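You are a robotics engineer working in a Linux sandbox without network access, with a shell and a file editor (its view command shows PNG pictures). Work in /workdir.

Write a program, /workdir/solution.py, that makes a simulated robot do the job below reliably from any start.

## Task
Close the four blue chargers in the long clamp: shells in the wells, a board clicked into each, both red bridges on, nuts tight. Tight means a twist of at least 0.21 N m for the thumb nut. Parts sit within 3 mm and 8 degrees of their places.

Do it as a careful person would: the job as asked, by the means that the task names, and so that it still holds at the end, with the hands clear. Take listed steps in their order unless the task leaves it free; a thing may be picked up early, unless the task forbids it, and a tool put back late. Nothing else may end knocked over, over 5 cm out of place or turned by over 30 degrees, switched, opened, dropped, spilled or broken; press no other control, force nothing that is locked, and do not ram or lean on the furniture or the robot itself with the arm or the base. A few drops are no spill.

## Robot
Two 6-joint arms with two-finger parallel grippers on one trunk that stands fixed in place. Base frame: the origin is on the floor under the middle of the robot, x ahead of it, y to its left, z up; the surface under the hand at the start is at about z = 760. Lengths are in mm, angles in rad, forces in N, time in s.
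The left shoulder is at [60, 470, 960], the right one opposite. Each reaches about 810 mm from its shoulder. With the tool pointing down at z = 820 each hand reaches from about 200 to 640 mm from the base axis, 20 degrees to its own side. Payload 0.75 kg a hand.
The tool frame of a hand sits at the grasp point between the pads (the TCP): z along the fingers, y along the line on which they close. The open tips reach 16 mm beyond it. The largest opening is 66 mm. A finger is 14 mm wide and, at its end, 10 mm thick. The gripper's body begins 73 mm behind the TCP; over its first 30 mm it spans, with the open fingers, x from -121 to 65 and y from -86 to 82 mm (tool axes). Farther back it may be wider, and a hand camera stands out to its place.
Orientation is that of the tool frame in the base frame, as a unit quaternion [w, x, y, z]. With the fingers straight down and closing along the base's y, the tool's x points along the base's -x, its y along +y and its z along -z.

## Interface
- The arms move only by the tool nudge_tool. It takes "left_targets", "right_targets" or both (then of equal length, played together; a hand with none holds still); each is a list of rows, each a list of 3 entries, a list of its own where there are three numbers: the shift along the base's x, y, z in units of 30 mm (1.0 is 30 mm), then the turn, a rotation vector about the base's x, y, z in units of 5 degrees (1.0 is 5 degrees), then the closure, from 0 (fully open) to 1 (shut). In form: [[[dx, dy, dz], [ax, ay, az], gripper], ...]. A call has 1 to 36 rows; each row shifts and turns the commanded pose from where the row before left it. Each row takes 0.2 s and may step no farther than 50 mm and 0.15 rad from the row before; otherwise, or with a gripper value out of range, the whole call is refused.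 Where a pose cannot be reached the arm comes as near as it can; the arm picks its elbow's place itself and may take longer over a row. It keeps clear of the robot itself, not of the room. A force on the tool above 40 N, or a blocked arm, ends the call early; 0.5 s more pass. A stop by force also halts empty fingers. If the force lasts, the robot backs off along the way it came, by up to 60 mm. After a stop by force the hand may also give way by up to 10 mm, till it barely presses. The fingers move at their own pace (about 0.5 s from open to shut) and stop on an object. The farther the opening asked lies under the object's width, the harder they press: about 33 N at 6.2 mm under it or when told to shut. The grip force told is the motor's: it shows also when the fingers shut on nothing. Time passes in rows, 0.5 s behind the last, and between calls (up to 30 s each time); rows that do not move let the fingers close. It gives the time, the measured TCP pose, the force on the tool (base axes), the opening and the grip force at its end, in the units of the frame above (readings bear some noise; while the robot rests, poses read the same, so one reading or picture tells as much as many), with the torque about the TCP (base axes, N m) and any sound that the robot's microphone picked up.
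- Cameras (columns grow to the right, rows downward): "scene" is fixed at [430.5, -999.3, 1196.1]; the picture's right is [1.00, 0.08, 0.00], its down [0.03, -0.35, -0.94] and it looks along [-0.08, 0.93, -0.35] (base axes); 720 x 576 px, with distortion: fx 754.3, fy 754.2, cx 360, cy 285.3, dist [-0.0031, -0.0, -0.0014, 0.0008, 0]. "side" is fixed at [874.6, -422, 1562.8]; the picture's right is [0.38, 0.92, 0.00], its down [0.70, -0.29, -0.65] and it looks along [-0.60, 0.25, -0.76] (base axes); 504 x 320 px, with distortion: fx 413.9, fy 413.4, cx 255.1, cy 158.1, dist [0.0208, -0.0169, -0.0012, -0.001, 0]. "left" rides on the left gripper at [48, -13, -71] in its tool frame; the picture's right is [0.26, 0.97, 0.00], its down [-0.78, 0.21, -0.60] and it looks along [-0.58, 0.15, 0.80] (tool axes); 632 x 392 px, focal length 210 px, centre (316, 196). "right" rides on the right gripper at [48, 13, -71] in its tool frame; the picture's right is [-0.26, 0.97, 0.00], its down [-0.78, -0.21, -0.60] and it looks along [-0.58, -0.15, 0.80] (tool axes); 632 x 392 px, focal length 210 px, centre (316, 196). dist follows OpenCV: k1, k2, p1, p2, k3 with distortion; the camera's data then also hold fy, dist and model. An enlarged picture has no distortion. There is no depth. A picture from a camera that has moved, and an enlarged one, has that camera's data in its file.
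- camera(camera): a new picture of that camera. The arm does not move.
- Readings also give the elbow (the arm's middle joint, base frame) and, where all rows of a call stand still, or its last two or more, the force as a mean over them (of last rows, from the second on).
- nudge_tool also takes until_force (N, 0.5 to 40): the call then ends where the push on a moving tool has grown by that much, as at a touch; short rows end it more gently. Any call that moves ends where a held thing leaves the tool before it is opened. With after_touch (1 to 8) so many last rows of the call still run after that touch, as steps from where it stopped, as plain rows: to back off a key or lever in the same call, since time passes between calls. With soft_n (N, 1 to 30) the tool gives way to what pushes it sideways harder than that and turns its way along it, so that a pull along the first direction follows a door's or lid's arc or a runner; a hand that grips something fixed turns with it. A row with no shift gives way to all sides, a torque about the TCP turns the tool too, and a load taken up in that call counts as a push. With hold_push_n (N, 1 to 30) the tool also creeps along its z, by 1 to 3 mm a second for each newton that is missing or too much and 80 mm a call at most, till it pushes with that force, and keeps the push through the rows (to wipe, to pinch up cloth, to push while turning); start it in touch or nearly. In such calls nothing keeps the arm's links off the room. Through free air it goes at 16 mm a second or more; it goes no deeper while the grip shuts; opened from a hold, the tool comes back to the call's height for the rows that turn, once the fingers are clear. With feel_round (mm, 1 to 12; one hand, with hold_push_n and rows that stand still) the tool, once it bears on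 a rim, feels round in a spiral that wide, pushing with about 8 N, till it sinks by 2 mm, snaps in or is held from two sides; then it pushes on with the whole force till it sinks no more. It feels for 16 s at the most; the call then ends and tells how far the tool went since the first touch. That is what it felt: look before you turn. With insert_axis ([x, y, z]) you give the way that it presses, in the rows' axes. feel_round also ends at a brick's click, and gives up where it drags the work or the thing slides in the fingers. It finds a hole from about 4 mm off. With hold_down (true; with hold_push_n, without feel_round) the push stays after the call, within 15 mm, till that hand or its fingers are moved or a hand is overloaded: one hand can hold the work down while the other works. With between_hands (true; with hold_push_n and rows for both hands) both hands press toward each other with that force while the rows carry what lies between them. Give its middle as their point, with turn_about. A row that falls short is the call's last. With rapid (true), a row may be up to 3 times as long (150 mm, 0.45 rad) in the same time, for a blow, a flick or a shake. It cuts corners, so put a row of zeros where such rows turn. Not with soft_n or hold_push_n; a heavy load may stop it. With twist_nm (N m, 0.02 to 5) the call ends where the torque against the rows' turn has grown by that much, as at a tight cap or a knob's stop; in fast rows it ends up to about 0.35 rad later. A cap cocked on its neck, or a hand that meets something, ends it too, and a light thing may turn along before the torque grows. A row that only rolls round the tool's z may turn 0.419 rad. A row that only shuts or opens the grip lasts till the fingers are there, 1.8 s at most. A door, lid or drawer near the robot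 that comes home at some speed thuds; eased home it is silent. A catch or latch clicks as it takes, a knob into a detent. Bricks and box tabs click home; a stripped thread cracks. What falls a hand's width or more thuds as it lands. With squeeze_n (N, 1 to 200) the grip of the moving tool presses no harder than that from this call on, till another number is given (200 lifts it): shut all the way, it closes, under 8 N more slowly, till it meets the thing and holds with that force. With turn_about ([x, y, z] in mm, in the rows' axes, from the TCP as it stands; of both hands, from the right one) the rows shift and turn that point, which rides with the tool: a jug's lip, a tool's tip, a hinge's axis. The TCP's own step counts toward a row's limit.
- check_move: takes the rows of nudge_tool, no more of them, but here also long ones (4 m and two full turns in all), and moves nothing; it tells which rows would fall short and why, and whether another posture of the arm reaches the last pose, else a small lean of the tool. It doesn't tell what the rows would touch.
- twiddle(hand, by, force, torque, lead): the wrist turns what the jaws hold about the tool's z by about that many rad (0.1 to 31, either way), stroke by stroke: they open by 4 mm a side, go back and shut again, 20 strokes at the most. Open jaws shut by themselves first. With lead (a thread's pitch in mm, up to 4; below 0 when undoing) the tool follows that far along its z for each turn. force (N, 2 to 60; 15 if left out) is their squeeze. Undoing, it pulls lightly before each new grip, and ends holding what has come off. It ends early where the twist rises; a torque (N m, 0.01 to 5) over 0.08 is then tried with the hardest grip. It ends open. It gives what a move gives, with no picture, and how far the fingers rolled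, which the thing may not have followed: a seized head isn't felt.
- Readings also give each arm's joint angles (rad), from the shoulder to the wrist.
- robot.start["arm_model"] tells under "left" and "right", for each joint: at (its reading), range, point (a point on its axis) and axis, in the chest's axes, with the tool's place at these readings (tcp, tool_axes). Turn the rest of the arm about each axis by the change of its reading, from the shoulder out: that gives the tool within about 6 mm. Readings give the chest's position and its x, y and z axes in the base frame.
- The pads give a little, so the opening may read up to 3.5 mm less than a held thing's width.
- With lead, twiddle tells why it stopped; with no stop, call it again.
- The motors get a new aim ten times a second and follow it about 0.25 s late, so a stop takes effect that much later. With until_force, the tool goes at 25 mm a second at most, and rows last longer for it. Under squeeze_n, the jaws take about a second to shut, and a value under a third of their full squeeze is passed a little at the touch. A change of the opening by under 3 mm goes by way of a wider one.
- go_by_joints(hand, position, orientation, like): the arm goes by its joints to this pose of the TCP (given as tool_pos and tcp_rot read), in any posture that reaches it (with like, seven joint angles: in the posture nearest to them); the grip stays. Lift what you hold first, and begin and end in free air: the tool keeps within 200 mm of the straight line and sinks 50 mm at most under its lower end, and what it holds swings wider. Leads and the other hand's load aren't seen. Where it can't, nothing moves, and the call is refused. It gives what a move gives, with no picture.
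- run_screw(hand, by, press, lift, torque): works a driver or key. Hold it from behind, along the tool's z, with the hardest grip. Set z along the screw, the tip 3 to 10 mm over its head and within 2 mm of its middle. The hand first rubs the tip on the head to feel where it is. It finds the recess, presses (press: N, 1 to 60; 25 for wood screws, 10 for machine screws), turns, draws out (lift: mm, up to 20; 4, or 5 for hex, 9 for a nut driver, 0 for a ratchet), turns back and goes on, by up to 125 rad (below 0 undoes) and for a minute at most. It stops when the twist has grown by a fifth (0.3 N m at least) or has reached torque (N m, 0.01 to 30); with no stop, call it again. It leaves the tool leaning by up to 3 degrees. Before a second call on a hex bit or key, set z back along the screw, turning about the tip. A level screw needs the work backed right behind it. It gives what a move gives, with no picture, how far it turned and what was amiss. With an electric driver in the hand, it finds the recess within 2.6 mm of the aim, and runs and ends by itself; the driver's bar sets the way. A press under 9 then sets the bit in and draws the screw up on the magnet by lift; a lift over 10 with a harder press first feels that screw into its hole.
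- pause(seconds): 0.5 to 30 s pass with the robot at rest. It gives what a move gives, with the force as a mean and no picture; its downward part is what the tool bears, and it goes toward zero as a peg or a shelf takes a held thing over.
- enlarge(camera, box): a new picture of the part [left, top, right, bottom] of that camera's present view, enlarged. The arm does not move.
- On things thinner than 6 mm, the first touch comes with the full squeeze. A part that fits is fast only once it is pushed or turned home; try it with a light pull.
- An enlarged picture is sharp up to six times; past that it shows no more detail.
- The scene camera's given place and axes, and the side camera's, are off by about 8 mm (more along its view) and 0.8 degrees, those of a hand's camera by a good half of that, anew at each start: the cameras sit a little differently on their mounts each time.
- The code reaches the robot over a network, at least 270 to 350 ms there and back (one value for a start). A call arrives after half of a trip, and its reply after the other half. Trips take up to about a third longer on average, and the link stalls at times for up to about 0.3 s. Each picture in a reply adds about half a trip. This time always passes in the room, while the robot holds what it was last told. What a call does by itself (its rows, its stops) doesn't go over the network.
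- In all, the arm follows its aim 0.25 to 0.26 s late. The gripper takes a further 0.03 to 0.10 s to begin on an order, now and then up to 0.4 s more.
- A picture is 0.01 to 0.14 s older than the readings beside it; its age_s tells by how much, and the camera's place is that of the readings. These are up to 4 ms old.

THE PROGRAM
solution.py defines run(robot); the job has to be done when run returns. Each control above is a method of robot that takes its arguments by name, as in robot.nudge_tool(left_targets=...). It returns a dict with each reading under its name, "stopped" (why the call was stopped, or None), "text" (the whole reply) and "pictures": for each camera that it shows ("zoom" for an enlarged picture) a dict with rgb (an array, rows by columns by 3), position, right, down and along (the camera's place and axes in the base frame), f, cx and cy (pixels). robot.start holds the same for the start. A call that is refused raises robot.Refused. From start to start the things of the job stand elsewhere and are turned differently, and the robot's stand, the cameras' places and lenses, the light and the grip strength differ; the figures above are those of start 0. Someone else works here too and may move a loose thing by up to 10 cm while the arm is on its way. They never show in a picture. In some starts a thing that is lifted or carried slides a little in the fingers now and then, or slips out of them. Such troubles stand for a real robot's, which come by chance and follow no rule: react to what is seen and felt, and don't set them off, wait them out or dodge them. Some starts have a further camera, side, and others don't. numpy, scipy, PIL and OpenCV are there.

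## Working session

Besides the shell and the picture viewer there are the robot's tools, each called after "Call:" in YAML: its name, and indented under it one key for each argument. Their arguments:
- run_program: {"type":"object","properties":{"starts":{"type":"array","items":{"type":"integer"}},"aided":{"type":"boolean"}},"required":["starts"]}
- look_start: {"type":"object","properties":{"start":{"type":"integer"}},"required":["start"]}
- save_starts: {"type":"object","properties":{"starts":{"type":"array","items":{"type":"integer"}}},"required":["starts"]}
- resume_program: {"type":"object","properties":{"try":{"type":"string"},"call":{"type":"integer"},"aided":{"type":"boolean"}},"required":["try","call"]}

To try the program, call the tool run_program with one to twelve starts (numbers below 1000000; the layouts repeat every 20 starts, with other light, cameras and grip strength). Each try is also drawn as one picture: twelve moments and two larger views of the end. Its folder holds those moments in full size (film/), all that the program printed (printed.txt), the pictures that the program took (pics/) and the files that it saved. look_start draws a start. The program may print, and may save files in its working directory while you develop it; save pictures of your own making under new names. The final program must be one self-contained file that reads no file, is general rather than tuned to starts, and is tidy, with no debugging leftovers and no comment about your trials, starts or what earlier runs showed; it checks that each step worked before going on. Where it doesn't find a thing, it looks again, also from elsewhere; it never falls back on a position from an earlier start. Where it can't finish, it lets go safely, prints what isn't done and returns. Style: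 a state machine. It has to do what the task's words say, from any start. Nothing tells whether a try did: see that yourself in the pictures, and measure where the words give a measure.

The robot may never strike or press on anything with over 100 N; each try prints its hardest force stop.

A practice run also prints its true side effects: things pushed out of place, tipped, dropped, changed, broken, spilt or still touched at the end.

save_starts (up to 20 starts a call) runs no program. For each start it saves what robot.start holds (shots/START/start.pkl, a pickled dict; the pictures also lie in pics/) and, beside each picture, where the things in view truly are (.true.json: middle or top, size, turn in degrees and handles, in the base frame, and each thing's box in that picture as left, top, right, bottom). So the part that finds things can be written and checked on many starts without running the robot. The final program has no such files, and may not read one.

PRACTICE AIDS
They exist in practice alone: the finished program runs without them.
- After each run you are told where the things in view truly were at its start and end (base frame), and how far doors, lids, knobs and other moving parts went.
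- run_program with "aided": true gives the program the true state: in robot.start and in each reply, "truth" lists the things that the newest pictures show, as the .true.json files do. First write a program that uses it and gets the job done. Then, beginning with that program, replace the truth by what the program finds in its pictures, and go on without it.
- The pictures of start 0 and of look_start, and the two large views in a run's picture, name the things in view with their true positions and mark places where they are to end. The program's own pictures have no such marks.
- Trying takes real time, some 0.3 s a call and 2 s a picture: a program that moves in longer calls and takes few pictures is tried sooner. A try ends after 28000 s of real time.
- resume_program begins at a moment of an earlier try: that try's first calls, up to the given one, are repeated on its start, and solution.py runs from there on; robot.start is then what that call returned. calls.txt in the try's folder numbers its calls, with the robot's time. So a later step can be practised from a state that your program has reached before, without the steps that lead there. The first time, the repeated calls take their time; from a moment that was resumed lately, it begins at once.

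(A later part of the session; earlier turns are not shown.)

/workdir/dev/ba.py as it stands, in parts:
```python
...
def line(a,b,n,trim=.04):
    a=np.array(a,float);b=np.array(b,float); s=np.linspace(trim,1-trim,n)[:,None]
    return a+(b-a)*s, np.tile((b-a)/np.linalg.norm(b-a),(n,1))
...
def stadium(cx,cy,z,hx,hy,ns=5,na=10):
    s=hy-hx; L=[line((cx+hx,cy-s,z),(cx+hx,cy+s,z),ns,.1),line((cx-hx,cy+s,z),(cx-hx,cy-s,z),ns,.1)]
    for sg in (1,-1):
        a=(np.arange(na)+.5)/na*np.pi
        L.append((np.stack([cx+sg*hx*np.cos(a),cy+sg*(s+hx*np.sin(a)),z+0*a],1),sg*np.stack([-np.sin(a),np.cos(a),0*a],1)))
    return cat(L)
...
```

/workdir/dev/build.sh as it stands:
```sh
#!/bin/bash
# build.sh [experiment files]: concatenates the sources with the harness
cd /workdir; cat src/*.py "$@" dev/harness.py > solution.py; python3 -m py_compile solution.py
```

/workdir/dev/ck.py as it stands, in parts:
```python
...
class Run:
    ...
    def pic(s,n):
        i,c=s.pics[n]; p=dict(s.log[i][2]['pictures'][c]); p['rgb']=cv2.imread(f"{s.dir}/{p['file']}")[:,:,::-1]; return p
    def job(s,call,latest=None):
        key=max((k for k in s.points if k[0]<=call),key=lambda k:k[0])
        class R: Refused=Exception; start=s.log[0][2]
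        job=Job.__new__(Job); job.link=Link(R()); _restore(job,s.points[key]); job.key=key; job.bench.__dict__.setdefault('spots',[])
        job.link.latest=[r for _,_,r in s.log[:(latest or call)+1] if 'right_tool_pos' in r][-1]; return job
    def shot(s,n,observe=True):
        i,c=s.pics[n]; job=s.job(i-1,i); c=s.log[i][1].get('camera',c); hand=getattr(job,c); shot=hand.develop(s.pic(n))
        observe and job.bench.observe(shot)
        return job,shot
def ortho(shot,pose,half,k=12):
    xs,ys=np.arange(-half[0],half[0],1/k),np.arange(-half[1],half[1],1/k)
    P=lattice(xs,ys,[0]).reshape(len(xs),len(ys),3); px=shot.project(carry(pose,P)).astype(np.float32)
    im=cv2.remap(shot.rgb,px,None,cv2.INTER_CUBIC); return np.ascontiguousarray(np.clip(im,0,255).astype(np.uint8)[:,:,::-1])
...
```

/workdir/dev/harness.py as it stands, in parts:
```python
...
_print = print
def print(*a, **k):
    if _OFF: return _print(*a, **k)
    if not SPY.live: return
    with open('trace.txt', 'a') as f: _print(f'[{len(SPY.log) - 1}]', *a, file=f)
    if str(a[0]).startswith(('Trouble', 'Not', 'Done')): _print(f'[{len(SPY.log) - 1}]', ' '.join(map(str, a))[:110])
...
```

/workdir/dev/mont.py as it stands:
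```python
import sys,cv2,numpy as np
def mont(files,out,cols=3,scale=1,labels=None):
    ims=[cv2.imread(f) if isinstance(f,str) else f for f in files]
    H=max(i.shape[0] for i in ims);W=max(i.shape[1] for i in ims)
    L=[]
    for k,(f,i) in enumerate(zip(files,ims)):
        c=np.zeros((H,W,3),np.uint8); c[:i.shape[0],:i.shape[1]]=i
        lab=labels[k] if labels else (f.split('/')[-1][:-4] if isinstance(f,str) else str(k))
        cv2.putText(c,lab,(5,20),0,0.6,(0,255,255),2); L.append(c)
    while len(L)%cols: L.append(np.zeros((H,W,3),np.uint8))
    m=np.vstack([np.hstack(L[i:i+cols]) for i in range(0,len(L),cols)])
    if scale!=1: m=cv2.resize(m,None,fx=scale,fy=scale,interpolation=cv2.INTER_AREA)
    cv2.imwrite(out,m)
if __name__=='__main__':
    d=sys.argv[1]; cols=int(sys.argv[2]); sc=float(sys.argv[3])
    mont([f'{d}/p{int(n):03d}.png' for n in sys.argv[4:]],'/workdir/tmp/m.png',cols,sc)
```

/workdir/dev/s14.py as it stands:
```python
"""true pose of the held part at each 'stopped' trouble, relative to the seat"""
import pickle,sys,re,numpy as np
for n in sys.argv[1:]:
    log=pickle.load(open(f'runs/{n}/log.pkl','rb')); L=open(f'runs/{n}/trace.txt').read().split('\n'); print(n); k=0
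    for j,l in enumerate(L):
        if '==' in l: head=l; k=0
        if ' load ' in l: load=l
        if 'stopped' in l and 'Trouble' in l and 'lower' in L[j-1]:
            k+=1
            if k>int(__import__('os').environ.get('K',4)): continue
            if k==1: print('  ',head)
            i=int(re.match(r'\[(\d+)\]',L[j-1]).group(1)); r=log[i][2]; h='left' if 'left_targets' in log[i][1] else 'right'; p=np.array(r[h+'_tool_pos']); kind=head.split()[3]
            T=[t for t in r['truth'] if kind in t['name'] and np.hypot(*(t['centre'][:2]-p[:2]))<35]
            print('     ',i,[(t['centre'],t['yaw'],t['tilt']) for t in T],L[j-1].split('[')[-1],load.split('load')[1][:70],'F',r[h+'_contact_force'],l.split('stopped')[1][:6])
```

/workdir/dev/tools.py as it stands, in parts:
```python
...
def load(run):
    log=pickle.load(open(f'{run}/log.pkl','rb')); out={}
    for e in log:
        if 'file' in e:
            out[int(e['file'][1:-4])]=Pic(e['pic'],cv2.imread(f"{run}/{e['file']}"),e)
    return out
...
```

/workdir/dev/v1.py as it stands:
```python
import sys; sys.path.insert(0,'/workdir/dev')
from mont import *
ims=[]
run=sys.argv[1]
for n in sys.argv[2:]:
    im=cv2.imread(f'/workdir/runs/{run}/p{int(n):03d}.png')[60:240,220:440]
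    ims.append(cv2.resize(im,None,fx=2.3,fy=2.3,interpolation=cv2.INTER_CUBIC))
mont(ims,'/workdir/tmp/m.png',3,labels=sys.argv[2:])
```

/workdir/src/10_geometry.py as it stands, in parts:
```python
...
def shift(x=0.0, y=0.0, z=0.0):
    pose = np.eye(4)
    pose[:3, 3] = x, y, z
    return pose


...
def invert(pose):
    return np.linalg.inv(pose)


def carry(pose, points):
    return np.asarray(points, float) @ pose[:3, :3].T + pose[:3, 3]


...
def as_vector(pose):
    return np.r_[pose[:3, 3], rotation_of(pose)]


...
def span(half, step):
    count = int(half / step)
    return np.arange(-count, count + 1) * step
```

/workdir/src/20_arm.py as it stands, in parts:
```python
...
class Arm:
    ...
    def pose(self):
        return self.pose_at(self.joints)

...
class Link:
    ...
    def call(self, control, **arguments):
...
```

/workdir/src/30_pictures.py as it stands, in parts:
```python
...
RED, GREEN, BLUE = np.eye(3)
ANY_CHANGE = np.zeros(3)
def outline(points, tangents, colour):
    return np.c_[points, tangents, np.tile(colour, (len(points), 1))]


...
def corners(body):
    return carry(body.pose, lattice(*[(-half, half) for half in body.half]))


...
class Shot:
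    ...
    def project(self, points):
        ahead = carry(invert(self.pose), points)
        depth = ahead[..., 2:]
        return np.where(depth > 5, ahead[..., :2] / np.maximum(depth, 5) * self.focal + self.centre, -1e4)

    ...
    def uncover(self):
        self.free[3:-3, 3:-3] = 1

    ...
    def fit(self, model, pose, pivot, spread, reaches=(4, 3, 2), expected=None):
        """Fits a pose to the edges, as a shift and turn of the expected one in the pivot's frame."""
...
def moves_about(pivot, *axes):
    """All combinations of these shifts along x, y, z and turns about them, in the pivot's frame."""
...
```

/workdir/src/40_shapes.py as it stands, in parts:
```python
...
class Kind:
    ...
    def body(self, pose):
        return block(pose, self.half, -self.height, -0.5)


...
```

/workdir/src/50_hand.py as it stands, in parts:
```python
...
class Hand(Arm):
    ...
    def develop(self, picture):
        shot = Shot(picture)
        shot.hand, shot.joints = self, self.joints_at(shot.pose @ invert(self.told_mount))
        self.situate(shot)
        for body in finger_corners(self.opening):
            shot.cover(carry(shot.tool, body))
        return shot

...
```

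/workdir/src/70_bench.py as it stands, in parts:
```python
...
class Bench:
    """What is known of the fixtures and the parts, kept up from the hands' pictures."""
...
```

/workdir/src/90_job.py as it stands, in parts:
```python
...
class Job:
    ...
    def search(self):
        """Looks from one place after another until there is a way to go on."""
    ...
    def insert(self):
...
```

```bash
cd /workdir; for r in runs/031_*; do echo "== $r"; grep -E "rolls|AFTER|Trouble" $r/trace.txt | cut -c1-220 | head -14; done | head -150
```

```text
== runs/031_start161
[336] Trouble: the board stopped 35 mm over its seat.
[401] Trouble: the board stopped 15 mm over its seat.
[417] Trouble: the board stopped 15 mm over its seat.
[434] Trouble: the board stopped 15 mm over its seat.
[448] Trouble: the board stopped 18 mm over its seat.
[459] Trouble: the board stopped 18 mm over its seat.
[476] Trouble: the board stopped 15 mm over its seat.
[498] Trouble: the board stopped 15 mm over its seat.
[513] Trouble: the board stopped 18 mm over its seat.
[572] Trouble: the board stopped 33 mm over its seat.
[587] Trouble: the board stopped 35 mm over its seat.
[655] Trouble: the board stopped 15 mm over its seat.
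[671] Trouble: the board stopped 15 mm over its seat.
[936]    rolls 7 3 | 6 | 7 | 8 | 9 | 5 | 4 | 4 3 3 5 3 4 6 1 2 3 0 3 5 7 3 7 4 | 4 6 5 14 15 twist 0.000 grip 10.2
== runs/031_start162
[22] Trouble: the fingers sank too far down the shell.
[95] Trouble: the shell stopped 17 mm over its seat.
[109] Trouble: the shell stopped 16 mm over its seat.
[130] Trouble: the shell stopped 16 mm over its seat.
[142] Trouble: the shell stopped 16 mm over its seat.
[150] Trouble: the shell stopped 17 mm over its seat.
[184] Trouble: the fingers sank too far down the shell.
[253] Trouble: the shell stopped 17 mm over its seat.
[265] Trouble: the shell stopped 17 mm over its seat.
[279] Trouble: the shell stopped 17 mm over its seat.
[292] Trouble: the shell stopped 17 mm over its seat.
[305] Trouble: the shell stopped 17 mm over its seat.
[384] Trouble: the shell stopped 16 mm over its seat.
[397] Trouble: the shell stopped 16 mm over its seat.
== runs/031_start163
[95] Trouble: the fingers sank too far down the shell.
[317] Trouble: the board stopped 32 mm over its seat.
[619]    rolls 7 -0 | 4 | 4 2 -0 3 4 3 4 1 4 2 2 3 3 2 3 4 1 | 5 1 2 5 2 5 3 3 4 10 5 3 -1 3 5 3 0 | 1 3 7 11 11 twist 0.000 grip 10.2
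[649]    rolls 7 -2 12 11 18 17 20 14 19 15 18 20 17 21 19 22 20 20 22 25 31 23 29 24 28 twist 0.252 grip 33.2
[714]    rolls 5 5 | -3 | 3 | 7 | 1 | 3 | 4 2 4 1 -0 4 7 8 2 2 11 11 twist 0.000 grip 10.3
[757]    rolls 5 1 10 7 1 4 8 5 7 6 5 8 4 8 7 7 8 7 9 9 8 10 12 7 9 9 5 6 5 7 7 4 4 4 3 0 4 6 twist 0.041 grip 33.9
[758] Trouble: the nut is not yet tight.
[791]    rolls 6 | 6 7 7 5 5 9 9 7 4 8 8 9 7 10 15 twist 0.041 grip 10.5
[825]    rolls 6 -1 2 3 17 17 16 14 20 22 10 22 23 18 17 21 26 19 22 28 20 22 24 22 22 27 15 -5 twist 0.000 grip 33.6
[849] Trouble: a board popped under the load, so the nut was slackened.
[873]    rolls 7 | 7 11 9 twist 0.000 grip 9.7
[898]    rolls 7 -0 -4 -4 1 -3 11 15 22 15 18 19 15 25 21 23 20 20 18 1 twist 0.000 grip 33.5
[920] Trouble: a board popped under the load, so the nut was slackened.
[945]    rolls 8 | 7 10 13 twist 0.000 grip 10.1
== runs/031_start165
[158] Trouble: the shell stopped 8 mm over its seat.
[207] Trouble: the shell stopped 16 mm over its seat.
[222] Trouble: the shell stopped 16 mm over its seat.
[233] Trouble: the shell stopped 16 mm over its seat.
[244] Trouble: the shell stopped 17 mm over its seat.
[262] Trouble: the shell stopped 15 mm over its seat.
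[274] Trouble: the shell stopped 16 mm over its seat.
[286] Trouble: the shell stopped 17 mm over its seat.
[310] Trouble: the right arm was stopped: stopped in row 1 (right hand): the force on the tool passed its limit at 40 N (the readings are from after the stop); the commanded pose is now the measured one.
[550] Trouble: the board stopped 34 mm over its seat.
[720] Trouble: the board stopped 15 mm over its seat.
[943]    rolls 7 7 | 2 | 2 | 1 | 0 | 5 | 5 | -1 | 7 5 4 1 3 4 4 2 3 3 2 2 4 2 2 2 2 | 7 9 13 twist 0.000 grip 11.3
[964]    rolls 7 -0 16 17 14 15 12 17 16 17 17 25 22 13 -3 twist 0.000 grip 30.4
[990] Trouble: a board popped under the load, so the nut was slackened.
== runs/031_start166
[216] Trouble: the shell stopped 15 mm over its seat.
[306] Trouble: the fingers sank too far down the board.
[443] Trouble: the board stopped 15 mm over its seat.
[554] Trouble: the bridge stopped 23 mm over its seat.
[568] Trouble: the bridge stopped 23 mm over its seat.
[586] Trouble: the bridge stopped 23 mm over its seat.
[603] Trouble: the bridge stopped 23 mm over its seat.
[619] Trouble: the bridge stopped 23 mm over its seat.
[639] Trouble: the bridge stopped 23 mm over its seat.
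[654] Trouble: the bridge stopped 23 mm over its seat.
[673] Trouble: the bridge stopped 23 mm over its seat.
[689] Trouble: the bridge stopped 23 mm over its seat.
[705] Trouble: the bridge stopped 23 mm over its seat.
[721] Trouble: the bridge stopped 23 mm over its seat.
== runs/031_start167
[85] Trouble: the shell stopped 8 mm over its seat.
[189] Trouble: the shell stopped 10 mm over its seat.
[273] Trouble: the shell stopped 18 mm over its seat.
[293] Trouble: the shell stopped 11 mm over its seat.
[701] Trouble: the bridge is not where it was.
[784] Trouble: the nut is not where it was.
[868]    rolls 7 6 | 2 | 5 | 1 | 1 | 3 | 1 | 7 4 2 5 10 2 9 7 4 4 2 0 4 2 -1 2 3 | 7 10 13 twist 0.000 grip 10.6
[884]    rolls 7 5 11 12 11 14 14 15 15 -4 twist 0.000 grip 33.2
[912] Trouble: a board popped under the load, so the nut was slackened.
[932]    rolls 8 | 7 11 15 twist 0.000 grip 10.2
[957]    rolls 8 4 -1 0 11 17 15 14 14 17 17 14 16 18 20 17 16 12 -4 twist 0.000 grip 33.3
[987] Trouble: a board popped under the load, so the nut was slackened.
[1008]    rolls 9 | 5 7 11 15 twist 0.000 grip 10.2
[1044]    rolls 9 4 1 1 0 1 16 18 14 19 11 17 19 16 13 18 20 20 19 19 16 22 24 22 20 21 25 26 26 30 twist 0.242 grip 33.3
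== runs/031_start168
[253] Trouble: the board stopped 33 mm over its seat.
[569]    rolls 7 10 | 1 | 2 | 11 | 4 | 8 | 6 | 4 6 7 4 1 5 6 1 1 5 6 5 5 7 7 5 6 | 4 10 15 twist 0.000 grip 10.0
[606]    rolls 7 3 14 9 18 17 14 18 21 18 23 18 19 22 25 23 24 18 19 15 18 12 17 20 22 23 24 25 31 28 26 29 twist 0.259 grip 32.5
[707]    rolls 7 | -2 | 6 | 4 2 -1 9 5 9 4 6 2 4 1 7 9 0 -1 -0 6 | 4 7 10 4 1 2 1 6 2 8 8 9 4 7 2 2 1 | 2 9 10 13 twist 0.000 grip 10.2
[736]    rolls 7 2 17 19 19 17 17 19 18 17 23 23 24 21 24 26 24 26 24 25 26 17 -1 twist 0.000 grip 32.4
[758] Trouble: a board popped under the load, so the nut was slackened.
[782]    rolls 8 | 7 6 16 twist 0.000 grip 9.5
[809]    rolls 8 1 14 16 18 18 21 17 18 18 18 19 22 22 26 27 25 22 26 19 -4 twist 0.000 grip 32.4
[837] Trouble: a board popped under the load, so the nut was slackened.
[861]    rolls 9 | 9 8 11 23 twist 0.000 grip 10.1
[889]    rolls 9 -1 17 20 20 21 18 21 19 22 19 23 23 20 21 28 24 27 23 24 28 27 twist 0.253 grip 31.1
[916]    AFTER 25@0 27@0 24@2 29@2 29@4 29@5 33@8 33@11 24@15POP
== runs/031_start169
[40] Trouble: the shell stopped 18 mm over its seat.
[52] Trouble: the shell stopped 18 mm over its seat.
[70] Trouble: the shell stopped 18 mm over its seat.
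[84] Trouble: the shell stopped 19 mm over its seat.
[103] Trouble: the shell stopped 19 mm over its seat.
[116] Trouble: the shell stopped 18 mm over its seat.
[127] Trouble: the shell stopped 19 mm over its seat.
[139] Trouble: the shell stopped 19 mm over its seat.
[158] Trouble: the shell stopped 18 mm over its seat.
[171] Trouble: the shell stopped 18 mm over its seat.
[182] Trouble: the shell stopped 18 mm over its seat.
[198] Trouble: the shell stopped 18 mm over its seat.
[216] Trouble: the shell stopped 18 mm over its seat.
== runs/031_start172
[161] Trouble: the shell stopped 10 mm over its seat.
[178] Trouble: the shell stopped 8 mm over its seat.
[649]    rolls 6 -1 | 3 | 1 | 5 | 5 | 5 | 1 | 5 | 2 3 6 2 3 2 9 7 11 10 twist 0.000 grip 10.4
[695]    rolls 6 -3 3 3 6 4 6 4 6 9 6 9 5 7 6 8 3 10 11 4 5 9 10 8 8 4 8 9 4 12 12 11 8 13 14 16 17 20 18 17 13 twist 0.159 grip 33.3
[696] Trouble: the nut is not yet tight.
[719]    rolls 7 | 5 | 8 21 twist 0.159 grip 10.6
[732]    rolls 7 5 26 25 29 15 -5 twist 0.000 grip 33.2
[758] Trouble: a board popped under the load, so the nut was slackened.
[782]    rolls 8 | 6 8 15 twist 0.000 grip 9.8
[818]    rolls 8 -2 1 -4 -1 -3 16 19 16 17 18 17 16 18 18 20 19 18 18 22 24 25 24 22 23 27 26 24 28 32 twist 0.257 grip 33.3
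[883]    rolls 7 6 | 4 | 4 | 7 | 5 | 7 | 6 | 7 | 11 14 twist 0.000 grip 10.7
[917]    rolls 7 4 7 11 17 14 13 18 11 15 18 17 15 19 16 26 19 20 20 23 18 23 24 20 23 22 16 -2 twist 0.000 grip 33.5
[942] Trouble: a board popped under the load, so the nut was slackened.
[965]    rolls 8 | 3 7 18 twist 0.000 grip 10.1
== runs/031_start174
[24] Trouble: the fingers sank too far down the shell.
[455] Trouble: the board stopped 15 mm over its seat.
[723]    rolls 7 8 | 1 | 4 | 2 | 3 | 8 | 8 | 7 2 3 6 3 6 9 9 2 5 5 8 3 1 1 -0 1 | 8 4 12 11 twist 0.000 grip 12.3
[749]    rolls 7 -2 13 15 16 12 15 16 15 24 15 20 19 25 14 15 24 26 15 2 twist 0.000 grip 25.7
[776] Trouble: a board popped under the load, so the nut was slackened.
[798]    rolls 8 | 7 9 18 twist 0.000 grip 12.7
[828]    rolls 8 -1 17 13 10 17 14 19 14 19 19 16 26 14 22 18 17 20 22 19 21 23 14 -1 twist 0.000 grip 24.4
[860] Trouble: a board popped under the load, so the nut was slackened.
[886]    rolls 9 | -0 | -0 | 7 12 17 twist 0.000 grip 12.4
[910]    rolls 9 -2 0 16 16 12 12 14 17 13 18 19 22 11 18 19 17 -5 twist 0.000 grip 25.2
[939] Trouble: a board popped under the load, so the nut was slackened.
[961]    rolls 10 | 6 7 13 21 twist 0.000 grip 12.3
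[990]    rolls 10 4 9 15 19 16 17 15 21 11 20 16 14 19 13 27 17 28 24 24 24 27 25 twist 0.247 grip 25.4
[1006] Trouble: the nut lies askew in the fingers.
== runs/031_start178
[104] Trouble: the fingers sank too far down the shell.
[136] Trouble: the shell stopped 16 mm over its seat.
```

```bash
cd /workdir; for r in runs/031_*; do echo "== $r"; grep -E "rolls|AFTER|popped|tight" $r/trace.txt | grep -v "twist 0.000 grip 1[0-2]\|grip 9\." | grep -v Trouble | sed 's/rolls//' | cut -c1-200 ; done | head -120
```

```text
== runs/031_start161
[952]     7 2 16 18 19 20 20 23 14 -7 twist 0.000 grip 33.4
[1043]     8 0 2 1 -2 -2 19 16 23 20 16 21 13 20 18 19 24 23 20 16 24 27 19 27 27 23 26 32 twist 0.260 grip 33.7
[1154]     7 2 17 19 20 19 16 19 24 22 25 18 21 23 25 23 25 30 21 26 28 twist 0.252 grip 33.8
[1156] Done: the four chargers are closed in the clamp and both nuts are tight.
[1198]    AFTER 16@0 32@0 30@1 28@1 28@2 16@2 12@2 8@2 13@2 26@3 27@6 31@9 31@12 37@15 30@19 36@22 28@25 37@28 33@32 33@35 37@38 41@41
== runs/031_start162
== runs/031_start163
[649]     7 -2 12 11 18 17 20 14 19 15 18 20 17 21 19 22 20 20 22 25 31 23 29 24 28 twist 0.252 grip 33.2
[757]     5 1 10 7 1 4 8 5 7 6 5 8 4 8 7 7 8 7 9 9 8 10 12 7 9 9 5 6 5 7 7 4 4 4 3 0 4 6 twist 0.041 grip 33.9
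[791]     6 | 6 7 7 5 5 9 9 7 4 8 8 9 7 10 15 twist 0.041 grip 10.5
[825]     6 -1 2 3 17 17 16 14 20 22 10 22 23 18 17 21 26 19 22 28 20 22 24 22 22 27 15 -5 twist 0.000 grip 33.6
[898]     7 -0 -4 -4 1 -3 11 15 22 15 18 19 15 25 21 23 20 20 18 1 twist 0.000 grip 33.5
[964]     8 5 16 13 11 25 14 20 17 21 18 15 0 twist 0.000 grip 33.4
[1039]     9 5 14 8 15 16 17 17 17 16 23 17 20 22 25 24 22 26 29 24 twist 0.238 grip 33.3
[1041] Done: the four chargers are closed in the clamp and both nuts are tight.
[1081]    AFTER 24@0 35@0 33@1 30@2 30@3 33@4 33@8 36@11 33@14 36@18 38@21 42@24 41@28 35@32 42@34 47@38 44@40 42@42 34@42 31@42 27@43 17@43
== runs/031_start165
[964]     7 -0 16 17 14 15 12 17 16 17 17 25 22 13 -3 twist 0.000 grip 30.4
[1054]     8 -0 -2 0 8 12 10 8 16 13 16 13 18 16 23 15 12 21 12 17 16 23 18 19 22 19 23 26 19 28 25 24 31 23 24 24 30 twist 0.260 grip 30.1
[1190]     7 1 12 11 15 12 21 17 15 19 20 20 18 14 19 18 18 18 17 22 23 22 21 22 24 21 24 24 24 29 28 35 twist 0.262 grip 30.7
[1192] Done: the four chargers are closed in the clamp and both nuts are tight.
[1223]    AFTER 16@0 29@1 29@2 30@3 31@4 33@5 32@8 30@12 38@15 33@18 30@22 33@25 35@28 35@32 19@36POP
== runs/031_start166
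== runs/031_start167
[884]     7 5 11 12 11 14 14 15 15 -4 twist 0.000 grip 33.2
[957]     8 4 -1 0 11 17 15 14 14 17 17 14 16 18 20 17 16 12 -4 twist 0.000 grip 33.3
[1044]     9 4 1 1 0 1 16 18 14 19 11 17 19 16 13 18 20 20 19 19 16 22 24 22 20 21 25 26 26 30 twist 0.242 grip 33.3
[1203]     7 1 13 11 12 21 18 13 19 17 21 18 24 23 19 19 18 22 25 23 25 23 31 26 27 twist 0.251 grip 33.8
[1205] Done: the four chargers are closed in the clamp and both nuts are tight.
[1235]    AFTER 24@0 27@1 23@2 29@3 26@4 28@5 29@9 25@12 30@15 25@19POP
== runs/031_start168
[606]     7 3 14 9 18 17 14 18 21 18 23 18 19 22 25 23 24 18 19 15 18 12 17 20 22 23 24 25 31 28 26 29 twist 0.259 grip 32.5
[736]     7 2 17 19 19 17 17 19 18 17 23 23 24 21 24 26 24 26 24 25 26 17 -1 twist 0.000 grip 32.4
[809]     8 1 14 16 18 18 21 17 18 18 18 19 22 22 26 27 25 22 26 19 -4 twist 0.000 grip 32.4
[889]     9 -1 17 20 20 21 18 21 19 22 19 23 23 20 21 28 24 27 23 24 28 27 twist 0.253 grip 31.1
[891] Done: the four chargers are closed in the clamp and both nuts are tight.
[916]    AFTER 25@0 27@0 24@2 29@2 29@4 29@5 33@8 33@11 24@15POP
== runs/031_start169
== runs/031_start172
[695]     6 -3 3 3 6 4 6 4 6 9 6 9 5 7 6 8 3 10 11 4 5 9 10 8 8 4 8 9 4 12 12 11 8 13 14 16 17 20 18 17 13 twist 0.159 grip 33.3
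[719]     7 | 5 | 8 21 twist 0.159 grip 10.6
[732]     7 5 26 25 29 15 -5 twist 0.000 grip 33.2
[818]     8 -2 1 -4 -1 -3 16 19 16 17 18 17 16 18 18 20 19 18 18 22 24 25 24 22 23 27 26 24 28 32 twist 0.257 grip 33.3
[917]     7 4 7 11 17 14 13 18 11 15 18 17 15 19 16 26 19 20 20 23 18 23 24 20 23 22 16 -2 twist 0.000 grip 33.5
[991]     8 -2 -4 -5 5 -1 14 14 18 20 18 22 18 19 24 29 24 20 17 -3 twist 0.000 grip 33.4
[1069]     9 5 8 9 12 10 13 18 17 19 19 17 19 20 21 19 18 20 23 21 23 29 17 -9 twist 0.000 grip 33.2
[1135]     10 -2 18 19 18 18 21 24 20 16 -9 twist 0.000 grip 33.2
[1206]     11 -4 17 21 19 23 15 24 22 21 29 22 -1 twist 0.000 grip 33.3
[1278]     12 3 1 -7 5 -8 9 7 11 11 8 14 15 23 15 18 16 16 17 -4 twist 0.000 grip 33.7
[1357]     13 3 -1 -5 14 19 12 17 15 24 15 14 12 25 16 17 18 23 21 21 24 14 2 twist 0.000 grip 33.3
[1436]     14 -1 2 -0 1 -1 14 11 11 14 15 20 16 23 22 22 26 18 20 28 20 27 26 26 twist 0.238 grip 33.5
[1438] Done: the four chargers are closed in the clamp and both nuts are tight.
[1458]    AFTER 31@0 27@1 17@3POP
== runs/031_start174
[749]     7 -2 13 15 16 12 15 16 15 24 15 20 19 25 14 15 24 26 15 2 twist 0.000 grip 25.7
[828]     8 -1 17 13 10 17 14 19 14 19 19 16 26 14 22 18 17 20 22 19 21 23 14 -1 twist 0.000 grip 24.4
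[910]     9 -2 0 16 16 12 12 14 17 13 18 19 22 11 18 19 17 -5 twist 0.000 grip 25.2
[990]     10 4 9 15 19 16 17 15 21 11 20 16 14 19 13 27 17 28 24 24 24 27 25 twist 0.247 grip 25.4
[1135]     7 4 14 17 14 17 15 19 18 18 18 19 25 21 21 15 22 22 20 18 25 25 25 24 26 17 29 29 twist 0.251 grip 25.5
[1137] Done: the four chargers are closed in the clamp and both nuts are tight.
[1175]    AFTER 17@0 22@1 23@2 21@3 21@4 22@5 30@8 31@12 34@15 31@19 32@22 32@25 34@28 36@32 37@35 32@39 35@42 38@45 40@49 45@52 35@56POP
== runs/031_start178
== runs/031_start179
[826]     7 0 13 20 17 18 18 16 18 19 18 22 19 24 21 21 22 23 24 26 23 31 25 27 twist 0.253 grip 25.4
[934]     7 0 16 16 17 14 16 19 18 20 17 22 20 22 17 21 24 18 -5 twist 0.000 grip 26.4
[1012]     8 -2 13 14 17 15 15 14 14 15 7 16 18 16 18 19 18 16 18 19 15 -1 twist 0.000 grip 26.3
[1103]     9 4 -1 5 4 -6 8 8 8 8 14 12 11 16 17 14 15 13 22 17 18 18 17 16 24 20 18 24 25 21 24 24 28 24 27 33 twist 0.256 grip 26.5
[1105] Done: the four chargers are closed in the clamp and both nuts are tight.
[1138]    AFTER 18@0 29@1 28@2 28@3 29@4 28@5 33@8 36@12 31@16 33@19 35@22 38@25 24@29POP
```

```bash
cd /workdir; cat > dev/s16.py <<'E'
"""twist readings after pure rolls, by direction and by whether the fingers are open"""
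import pickle,sys,glob,numpy as np,collections
from scipy.spatial.transform import Rotation as R
for f in sorted(glob.glob('runs/031*/log.pkl')):
    log=pickle.load(open(f,'rb')); S=collections.defaultdict(list); last=None
    for i,(n,k,r) in enumerate(log):
        if 'right_tool_pos' not in r: continue
        q=r['right_joint angles'][-1]
        if last is not None and n=='nudge_tool' and 'right_targets' in k:
            d=q-last; w,x,y,z=r['right_tcp_rot']; tw=-R.from_quat([x,y,z,w]).as_matrix()[:,2]@r['right_ft_torque']
            if abs(d)>.15 and r['right_finger_force']<2: S['open',np.sign(d)].append(tw)
            elif abs(d)>.15 and 26<r['right_width']<29 and r['right_finger_force']<15 and tw<.14: S['nut',np.sign(d),abs(d)>2].append(tw)
        last=q
    print(f.split('/')[1],*[f'{k}: {np.mean(v):.3f}±{np.std(v):.3f}/{len(v)}' for k,v in sorted(S.items(),key=str)])
E
python3 dev/s16.py | sed 's/np.float64//g; s/np\.//g'; python3 - <<'E'
import pickle
log=pickle.load(open('/workdir/runs/031_start168/log.pkl','rb'))
print(log[735][2]['text'][:1500]); print(log[734][2]['text'][:1200])
E
ls runs/031_start168 | grep -v png; tail -30 runs/031_start168/printed.txt
```

```text
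031_start161 ('nut', (1.0), False): 0.046±0.027/46 ('nut', (1.0), True): 0.054±0.023/10 ('open', (-1.0)): -0.017±0.022/29 ('open', (1.0)): 0.016±0.028/20
031_start162 ('open', (-1.0)): -0.004±0.015/4 ('open', (1.0)): 0.002±0.019/4
031_start163 ('nut', (1.0), False): 0.050±0.034/74 ('nut', (1.0), True): 0.027±0.022/8 ('open', (-1.0)): -0.014±0.026/32 ('open', (1.0)): 0.009±0.028/23
031_start165 ('nut', (1.0), False): 0.048±0.034/57 ('nut', (1.0), True): 0.025±0.025/9 ('open', (-1.0)): -0.010±0.023/36 ('open', (1.0)): 0.009±0.022/24
031_start166 ('open', (-1.0)): -0.013±0.028/6 ('open', (1.0)): 0.005±0.020/13
031_start167 ('nut', (1.0), False): 0.045±0.032/44 ('nut', (1.0), True): 0.032±0.020/10 ('open', (-1.0)): -0.015±0.030/36 ('open', (1.0)): 0.016±0.021/26
031_start168 ('nut', (1.0), False): 0.050±0.032/62 ('nut', (1.0), True): 0.050±0.033/9 ('open', (-1.0)): -0.015±0.025/24 ('open', (1.0)): 0.018±0.026/21
031_start169 ('open', (-1.0)): -0.023±0.015/2 ('open', (1.0)): 0.030±0.001/2
031_start172 ('nut', (1.0), False): 0.070±0.036/28 ('nut', (1.0), True): 0.051±0.017/11 ('open', (-1.0)): -0.019±0.029/50 ('open', (1.0)): 0.014±0.030/36
031_start174 ('nut', (1.0), False): 0.062±0.036/47 ('nut', (1.0), True): 0.049±0.027/10 ('open', (-1.0)): -0.009±0.030/32 ('open', (1.0)): -0.002±0.022/23
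031_start178 ('open', (-1.0)): 0.002±0.011/2 ('open', (1.0)): 0.012±0.008/2
031_start179 ('nut', (1.0), False): 0.062±0.030/45 ('nut', (1.0), True): 0.028±0.017/10 ('open', (-1.0)): -0.014±0.026/37 ('open', (1.0)): 0.002±0.022/24
t: 1402.6
left_tool_pos: [288.3, 308.3, 1090.6]
left_tcp_rot: [-0.015, 0.134, 0.991, -0.017]
left_contact_force: [-0.9, -0.5, 0.3]
left_ft_torque: [-0.04, -0.01, 0.0]
left_width: 35.2
left_finger_force: 0.1
left_joint angles: [0.585, -0.251, 0.0, 1.74, 0.044, 1.665, 0.319]
left_elbow: [44.4, 481.1, 1265.1]
right_tool_pos: [410.6, -346.4, 887.0]
right_tcp_rot: [-0.003, 0.852, -0.523, -0.019]
right_contact_force: [0.6, -0.1, -3.9]
right_ft_torque: [0.0, -0.21, -0.02]
right_width: 40.8
right_finger_force: 0.0
right_joint angles: [0.323, 0.202, 0.0, 1.913, 0.037, 1.045, -1.738]
right_elbow: [173.9, -433.0, 1239.8]
right joints allow a turn about the tool's z of: [4.712, -1.222]
chest position: [-0.2, 0.1, 960.1]
chest axes: [[1.0, 0.0, 0.0], [0.0, 1.0, 0.0], [0.0, 0.0, 1.0]]
t: 1401.1
left_tool_pos: [288.3, 308.3, 1090.6]
left_tcp_rot: [-0.015, 0.134, 0.991, -0.017]
left_contact_force: [-0.7, 0.5, 0.8]
left_ft_torque: [0.0, 0.0, 0.04]
left_width: 35.2
left_finger_force: 0.1
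left_joint angles: [0.585, -0.251, 0.0, 1.74, 0.044, 1.665, 0.319]
left_elbow: [44.4, 481.1, 1265.1]
right_tool_pos: [410.9, -346.0, 873.9]
right_tcp_rot: [-0.002, 0.852, -0.523, -0.019]
right_contact_force: [-0.5, 0.2, -4.5]
right_ft_torque: [0.02, -0.2, 0.0]
right_width: 40.8
right_finger_force: 0.1
right_joint angles: [0.323, 0.229, 0.0, 1.927, 0.037, 1.009, -1.738]
right_elbow: [179.4, -429.3, 1242.3]
right joints allow a turn about the tool's z of: [4.712, -1.222]
chest position: [-0.2, 0.1, 960.1]
chest axes: [[1.0, 0.0, 0.0], [0.0, 1.0, 0.0], [0.0, 0.0, 1.0]]
calls.txt
film
log.pkl
pics
points.pkl
printed.txt
solution.py
trace.txt
[253] Trouble: the board stopped 33 mm over its seat.
[758] Trouble: a board popped under the load, so the nut was slackened.
[837] Trouble: a board popped under the load, so the nut was slackened.
[891] Done: the four chargers are closed in the clamp and both nuts are tight.
real time 1648 calls 920 pics 72
```

```bash
cd /workdir; cp -r src old/src_031; head -12 runs/031_start169/trace.txt | cut -c1-200; python3 - <<'E'
import pickle
p=pickle.load(open('/workdir/runs/031_start169/points.pkl','rb')); print(sorted(p)[:8])
E
grep -n "load" runs/031_start166/trace.txt | tail -32 | head -8 | cut -c1-200; grep "==" runs/031_start166/trace.txt | tail -3
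```

```text
[10] == 0 shell right cost 39 tilt 36 along -1 from (467 68 822) to clamp (0 29 26)
[12]    confirm p9 shell True s1.00/46 moved (-0.0 -0.1 -0.3 -0.0 -0.0 -0.0) at (27.0 -90.1 32.7) 
[21]    lower n9 met=False [0.2 0.9 z18.3 F2] [-0.9 0.4 z9.5 F2] [-1.3 -0.5 z2.9 F2] [-0.3 -0.2 z3.6 F0] [0.1 -0.8 z2.5 F2] [0.3 -0.9 z1.0 F2] [1.6 -0.2 z0.4 F1]
[28]    load p10 True s0.62/46 slid (-0.1 -1.4 -3.3 2.0 -0.0 0.2) w20.1 
[37]    lower n9 met=True [-2.0 -1.3 z34.3 F1] [-0.2 -0.5 z33.9 F1] [-0.5 -0.0 z31.5 F3] [1.0 1.1 z29.7 F2] [-0.1 0.7 z28.4 F2] [0.2 0.8 z28.1 F6] [0.5 1.1 z28.4 F8]
[40] Trouble: the shell stopped 18 mm over its seat.
[42]    load p11 True s0.78/46 slid (0.4 0.3 0.9 -3.3 0.0 -0.2) w20.1 
[49]    lower n7 met=True [1.7 -2.0 z51.2 F3] [1.1 -1.8 z42.6 F3] [1.3 -0.9 z37.2 F2] [0.9 -1.1 z33.8 F3] [-0.2 -1.0 z31.9 F2] [0.1 -0.2 z28.7 F5] [1.0 0.7 z28.4 F10]
[52] Trouble: the shell stopped 18 mm over its seat.
[54]    load p12 True s0.80/46 slid (-0.1 0.1 -0.6 0.3 -0.0 0.1) w20.1 
[68]    lower n14 met=True [-0.7 -0.5 z28.7 F2] [-1.7 -0.6 z28.3 F1] [0.4 0.7 z28.4 F2] [0.2 0.9 z28.4 F2] [-0.6 0.2 z27.9 F4] [0.3 0.8 z28.3 F5] [0.4 1.0 z28.0 F8]
[70] Trouble: the shell stopped 18 mm over its seat.
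[(10, 'approach'), (10, 'choose'), (12, 'grasp'), (26, 'bring'), (28, 'insert'), (40, 'bring'), (42, 'insert'), (52, 'bring')]
100:[590]    load p64 False s0.49/85 slid (0.0 0.0 -0.0 -0.0 0.0 -0.0) w20.8 
101:[592]    load p65 False s0.57/86 slid (0.0 0.0 -0.0 -0.0 0.0 -0.0) w20.8 
105:[605]    load p66 False s0.58/86 slid (0.0 0.0 -0.0 -0.0 0.0 -0.0) w20.8 
106:[607]    load p67 False s0.58/86 slid (0.0 0.0 -0.0 -0.0 0.0 -0.0) w20.8 
107:[609]    load p68 False s0.57/86 slid (0.0 0.0 -0.0 -0.0 0.0 -0.0) w20.8 
111:[621]    load p69 False s0.48/86 slid (0.0 0.0 -0.0 -0.0 0.0 -0.0) w20.8 
112:[623]    load p70 False s0.58/86 slid (0.0 0.0 -0.0 -0.0 0.0 -0.0) w20.8 
113:[625]    load p71 False s0.58/86 slid (0.0 0.0 -0.0 -0.0 0.0 -0.0) w20.8 
[414] == 7 board left cost 37 tilt 20 along -2 from (484 68 811) to tray (-27 30 22)
[468] == 7 board right cost 22 tilt 20 along -2 from (478 10 811) to clamp (0 -101 29)
[519] == 8 bridge right cost 0 tilt 0 along 0 from (381 -11 774) to clamp (0 65 43)
```

```bash
cd /workdir; python3 dev/v1.py 031_start166 53 54 55 56; cp tmp/m.png tmp/m1.png; python3 dev/s14.py 031_start166 | tail -6 | cut -c1-220
```

```text
      440 [([473.0, 17.0, 806.0], -95.0, 2)] 0.2 -1.3 z24.5 F11]  p45 True s0.86/64 slid (-0.2 -0.1 0.3 1.0 -0.0 -0.0) w15.6  F [0.9, 0.1, 11.0]  15 mm
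   [519] == 8 bridge right cost 0 tilt 0 along 0 from (381 -11 774) to clamp (0 65 43)
      552 [([509.0, -287.0, 854.0], -90.0, 1)] -0.4 -0.4 z32.6 F8]  p56 False s0.57/86 slid (0.0 0.0 -0.0 -0.0 0.0 -0.0) w20.8  F [-6.0, -2.6, 8.5]  23 mm
      566 [([510.0, -286.0, 854.0], -90.0, 0)] -0.0 0.9 z32.6 F9]  p59 False s0.56/86 slid (0.0 0.0 -0.0 -0.0 0.0 -0.0) w20.8  F [3.8, 2.4, 9.4]  23 mm
      584 [([512.0, -286.0, 854.0], -90.0, 0)] 1.2 0.9 z32.6 F10]  p62 False s0.57/86 slid (0.0 0.0 -0.0 -0.0 0.0 -0.0) w20.8  F [1.2, 1.3, 10.5]  23 mm
      600 [([509.0, -286.0, 854.0], -90.0, 0)] 0.8 0.7 z32.9 F10]  p65 False s0.57/86 slid (0.0 0.0 -0.0 -0.0 0.0 -0.0) w20.8  F [-2.3, -0.7, 9.6]  23 mm
```

View /workdir/tmp/m1.png

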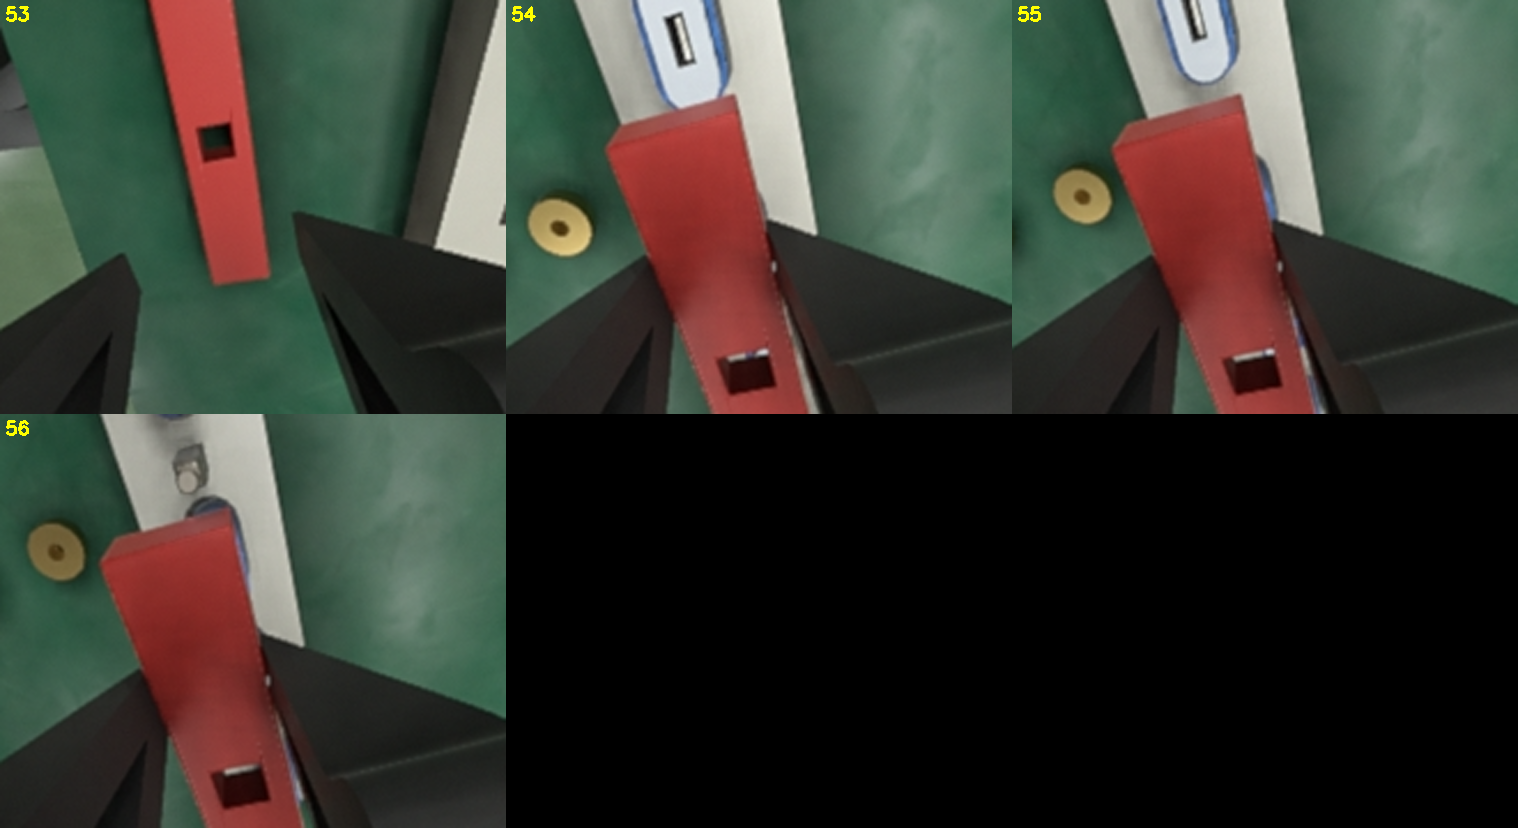

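```bash
cd /workdir; cat > dev/opt.py <<'E'
STOP=('insert',)
RESUME=('031_start169',26,'bring')
E
cat > dev/x7.py <<'E'
# enlarged pictures of the load
_cl=Bench.confirm_load
def confirm_load(s,shot):
    r=_cl(s,shot); h=shot.hand; px=shot.project(corners(h.load.kind.body(s.pose(h.load))))
    top=shot.project(carry(s.pose(h.load),h.load.kind.outline[:,:3])); c=(top.min(0)+top.max(0))/2
    for half in ((53,33),(105,65),(70,70)):
        box=[int(c[0]-half[0]),int(c[1]-half[1]),int(c[0]+half[0]),int(c[1]+half[1])]
        t=_time.time(); rep=h.link.call('enlarge',camera=h.name,box=box); p=rep['pictures']['zoom']; _print(box,p['rgb'].shape,{k:v for k,v in p.items() if k!='rgb'},_time.time()-t,rep['text'][:300])
    _print(shot.focal,shot.centre)
    return r
Bench.confirm_load=confirm_load
E
dev/build.sh dev/opt.py dev/trace.py dev/x7.py
```

```text
(no output)
```

Call:
resume_program:
  try: "031_start169"
  call: 26
  aided: true

```text
start 169: the program ran to its end; ended at 66 s after 5 calls; force stops 0; side effects: lot shell is still touched; picture: runs/032_start169/film.png
truly, at the start (base frame, mm): blue shell middle [477.0, 245.0, 793.0], turned -90.0 degrees; blue shell middle [477.0, 185.0, 793.0], turned -90.0 degrees; blue shell middle [477.0, 125.0, 793.0], turned -90.0 degrees; blue shell middle [478.0, 65.0, 793.0], turned -90.0 degrees; red bridge middle [445.0, 350.0, 767.0], turned -29.0 degrees; red bridge middle [337.0, 266.0, 767.0], turned -124.0 degrees; tested board middle [423.0, 245.0, 791.0], turned -89.0 degrees; tested board middle [423.0, 185.0, 791.0], turned -89.0 degrees; tested board middle [424.0, 125.0, 791.0], turned -89.0 degrees; tested board middle [424.0, 65.0, 791.0], turned -89.0 degrees; thumb nut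 middle [297.0, -64.0, 768.0], turned -81.0 degrees; thumb nut middle [377.0, -208.0, 768.0], turned -40.0 degrees; grey kit tray middle [450.0, 155.0, 774.0], turned -90.0 degrees; usb test plug middle [553.0, 125.0, 764.0], turned -90.0 degrees; tester power button middle [594.0, 175.0, 787.0], slid to -0.0 (shut 0.0, open 3.0); test button middle [594.0, 222.0, 787.0], slid to -0.0 (shut 0.0, open 3.0)
truly, at the end (base frame, mm): blue shell middle [477.0, 245.0, 793.0], turned -89.0 degrees; blue shell middle [477.0, 185.0, 793.0], turned -89.0 degrees; blue shell middle [478.0, 125.0, 793.0], turned -89.0 degrees; blue shell middle [459.0, -154.0, 840.0], turned -91.0 degrees; red bridge middle [445.0, 350.0, 767.0], turned -29.0 degrees; red bridge middle [337.0, 266.0, 767.0], turned -124.0 degrees; tested board middle [423.0, 245.0, 791.0], turned -89.0 degrees; tested board middle [423.0, 185.0, 791.0], turned -89.0 degrees; tested board middle [424.0, 125.0, 791.0], turned -89.0 degrees; tested board middle [424.0, 65.0, 791.0], turned -89.0 degrees; thumb nut middle [297.0, -64.0, 768.0], turned -81.0 degrees; thumb nut middle [377.0, -208.0, 768.0], turned -40.0 degrees; fitted charger board middle [641.0, -66.0, 770.0], turned -50.0 degrees; charger middle [650.0, -58.0, 770.0], turned -50.0 degrees; closing jig middle [680.0, -180.0, 781.0], turned -90.0 degrees; fitted charger board middle [617.0, 36.0, 770.0], turned -105.0 degrees
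truly, parts that move: tester power button slides from 0 (shut) to 3 (open) mm: -0 at the start, -0 to -0 on the way, -0 at the end; test button slides from 0 (shut) to 3 (open) mm: -0 at the start, -0 to -0 on the way, -0 at the end
[275, 161, 381, 227] (392, 632, 3) {'position': array([ 463.6, -157.2,  949.9]), 'right': array([ 0.97, -0.22, -0.08]), 'down': array([-0.22, -0.98,  0.01]), 'along': array([-0.09,  0.01, -1.  ]), 'f': 1245.2, 'cx': 244.7, 'cy': 207.9, 'age_s': 0.038, 'file': 'p011.png'} 1.4586896896362305 5.94 times; it has an f, cx and cy of its own
[223, 129, 433, 259] (392, 632, 3) {'position': array([ 463.6, -157.3,  949.8]), 'right': array([ 0.97, -0.22, -0.08]), 'down': array([-0.22, -0.98,  0.01]), 'along': array([-0.09,  0.01, -1.  ]), 'f': 630.9, 'cx': 279.9, 'cy': 202.0, 'age_s': 0.027, 'file': 'p012.png'} 1.0970582962036133 3.01 times; it has an f, cx and cy of its own
[258, 124, 398, 264] (392, 632, 3) {'position': array([ 463.5, -157.3,  949.4]), 'right': array([ 0.97, -0.22, -0.08]), 'down': array([-0.22, -0.98,  0.01]), 'along': array([-0.09,  0.01, -1.  ]), 'f': 587.0, 'cx': 282.4, 'cy': 201.6, 'age_s': 0.029, 'file': 'p013.png'} 1.1307151317596436 2.80 times; it has an f, cx and cy of its own
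209.6 [315.5 195.5]
real time 10 calls 31 pics 13
```

```bash
cd /workdir; python3 - <<'E'
import sys; sys.path.insert(0,'dev')
from mont import *
a=cv2.imread('runs/032_start169/p010.png'); a=cv2.resize(a[129:259,223:433],(632,392),interpolation=cv2.INTER_CUBIC)
mont([a]+[cv2.imread(f'runs/032_start169/p0{n}.png') for n in (12,11)],'tmp/m.png',2,labels=['native','x3','x6'])
E
```

```text
(no output)
```

View /workdir/tmp/m.png

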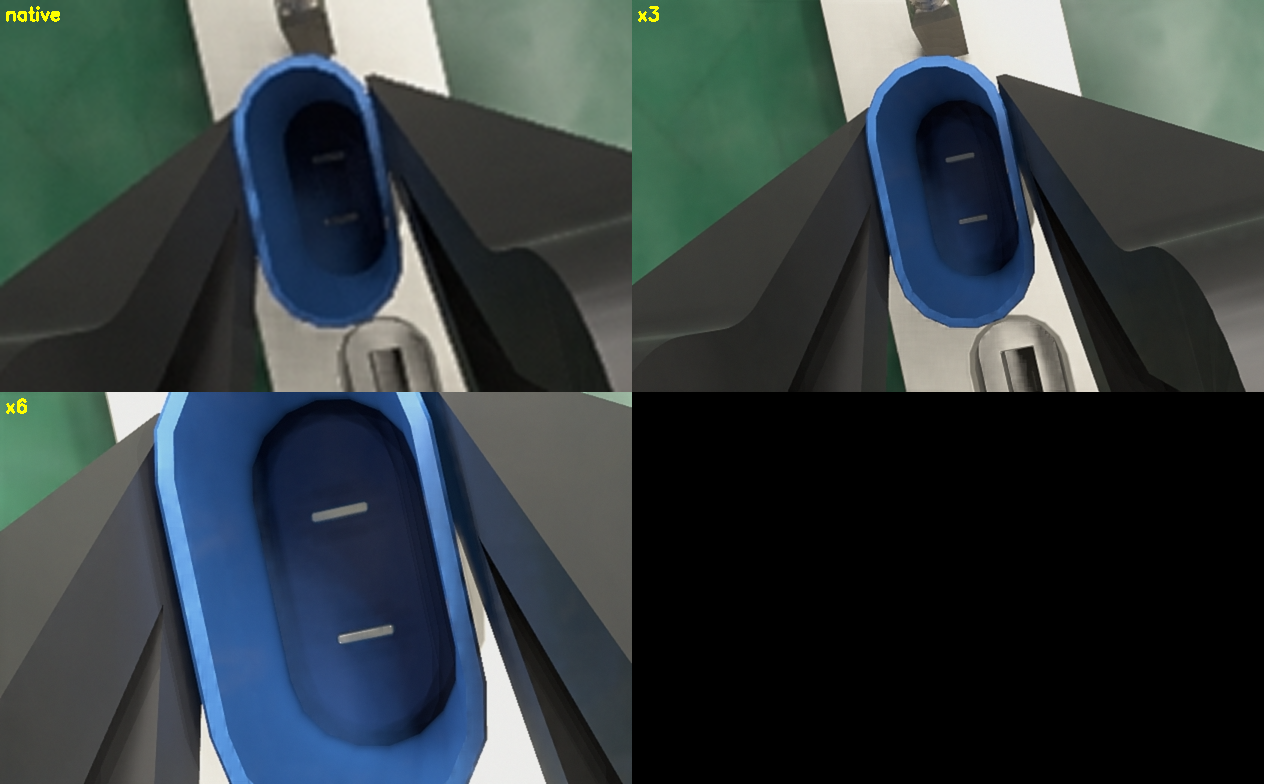

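```bash
cd /workdir; cat > dev/z1.py <<'E'
from ck import *
R=Run('032_start169'); job=R.job(26,28); h=job.right
ims=[]
for n in (12,):
    p=R.pic(n); s=h.develop(p); s.uncover(); P=job.bench.pose(h.load); print(P, carry(invert(P),s.eye))
    outer=stadium((9.85,19.2),0,1.5,ANY_CHANGE); inner=stadium((8.55,17.95),0,1.5,-BLUE)
    Q=s.search(np.vstack([inner]),P,moves_about(P,span(1,.5),span(4,.5),span(6,.5),[0],[0],[0]))
    f=s.fit(inner,Q,P,[1,5,5,.3,.3,1],reaches=(5,3,2),expected=P); print(as_vector(invert(P)@f.pose),f.support); Q=f.pose
    for z in (0,-36,-38): 
        im=ortho(s,Q@shift(z=z),(13,22),14); im=np.clip(im*(1 if z==0 else 1.8),0,255).astype(np.uint8)
        for k in range(-20,21,5): cv2.line(im,(int((22+k)*14),0),(int((22+k)*14),12),(0,255,255))
        for k in range(-10,11,5): cv2.line(im,(0,int((13+k)*14)),(12,int((13+k)*14)),(0,255,255))
        ims.append(im)
mont(ims,'/workdir/tmp/m.png',2)
E
cd dev; python3 z1.py
```

```text
[[   1.      0.01   -0.02  447.87]
 [  -0.01    1.     -0.01 -153.15]
 [   0.02    0.01    1.    872.4 ]
 [   0.      0.      0.      1.  ]] [ 8.72 -1.37 84.99]
[-0.1  -0.56 -3.42  0.01  0.02 -0.07] 0.9235800057870371
```

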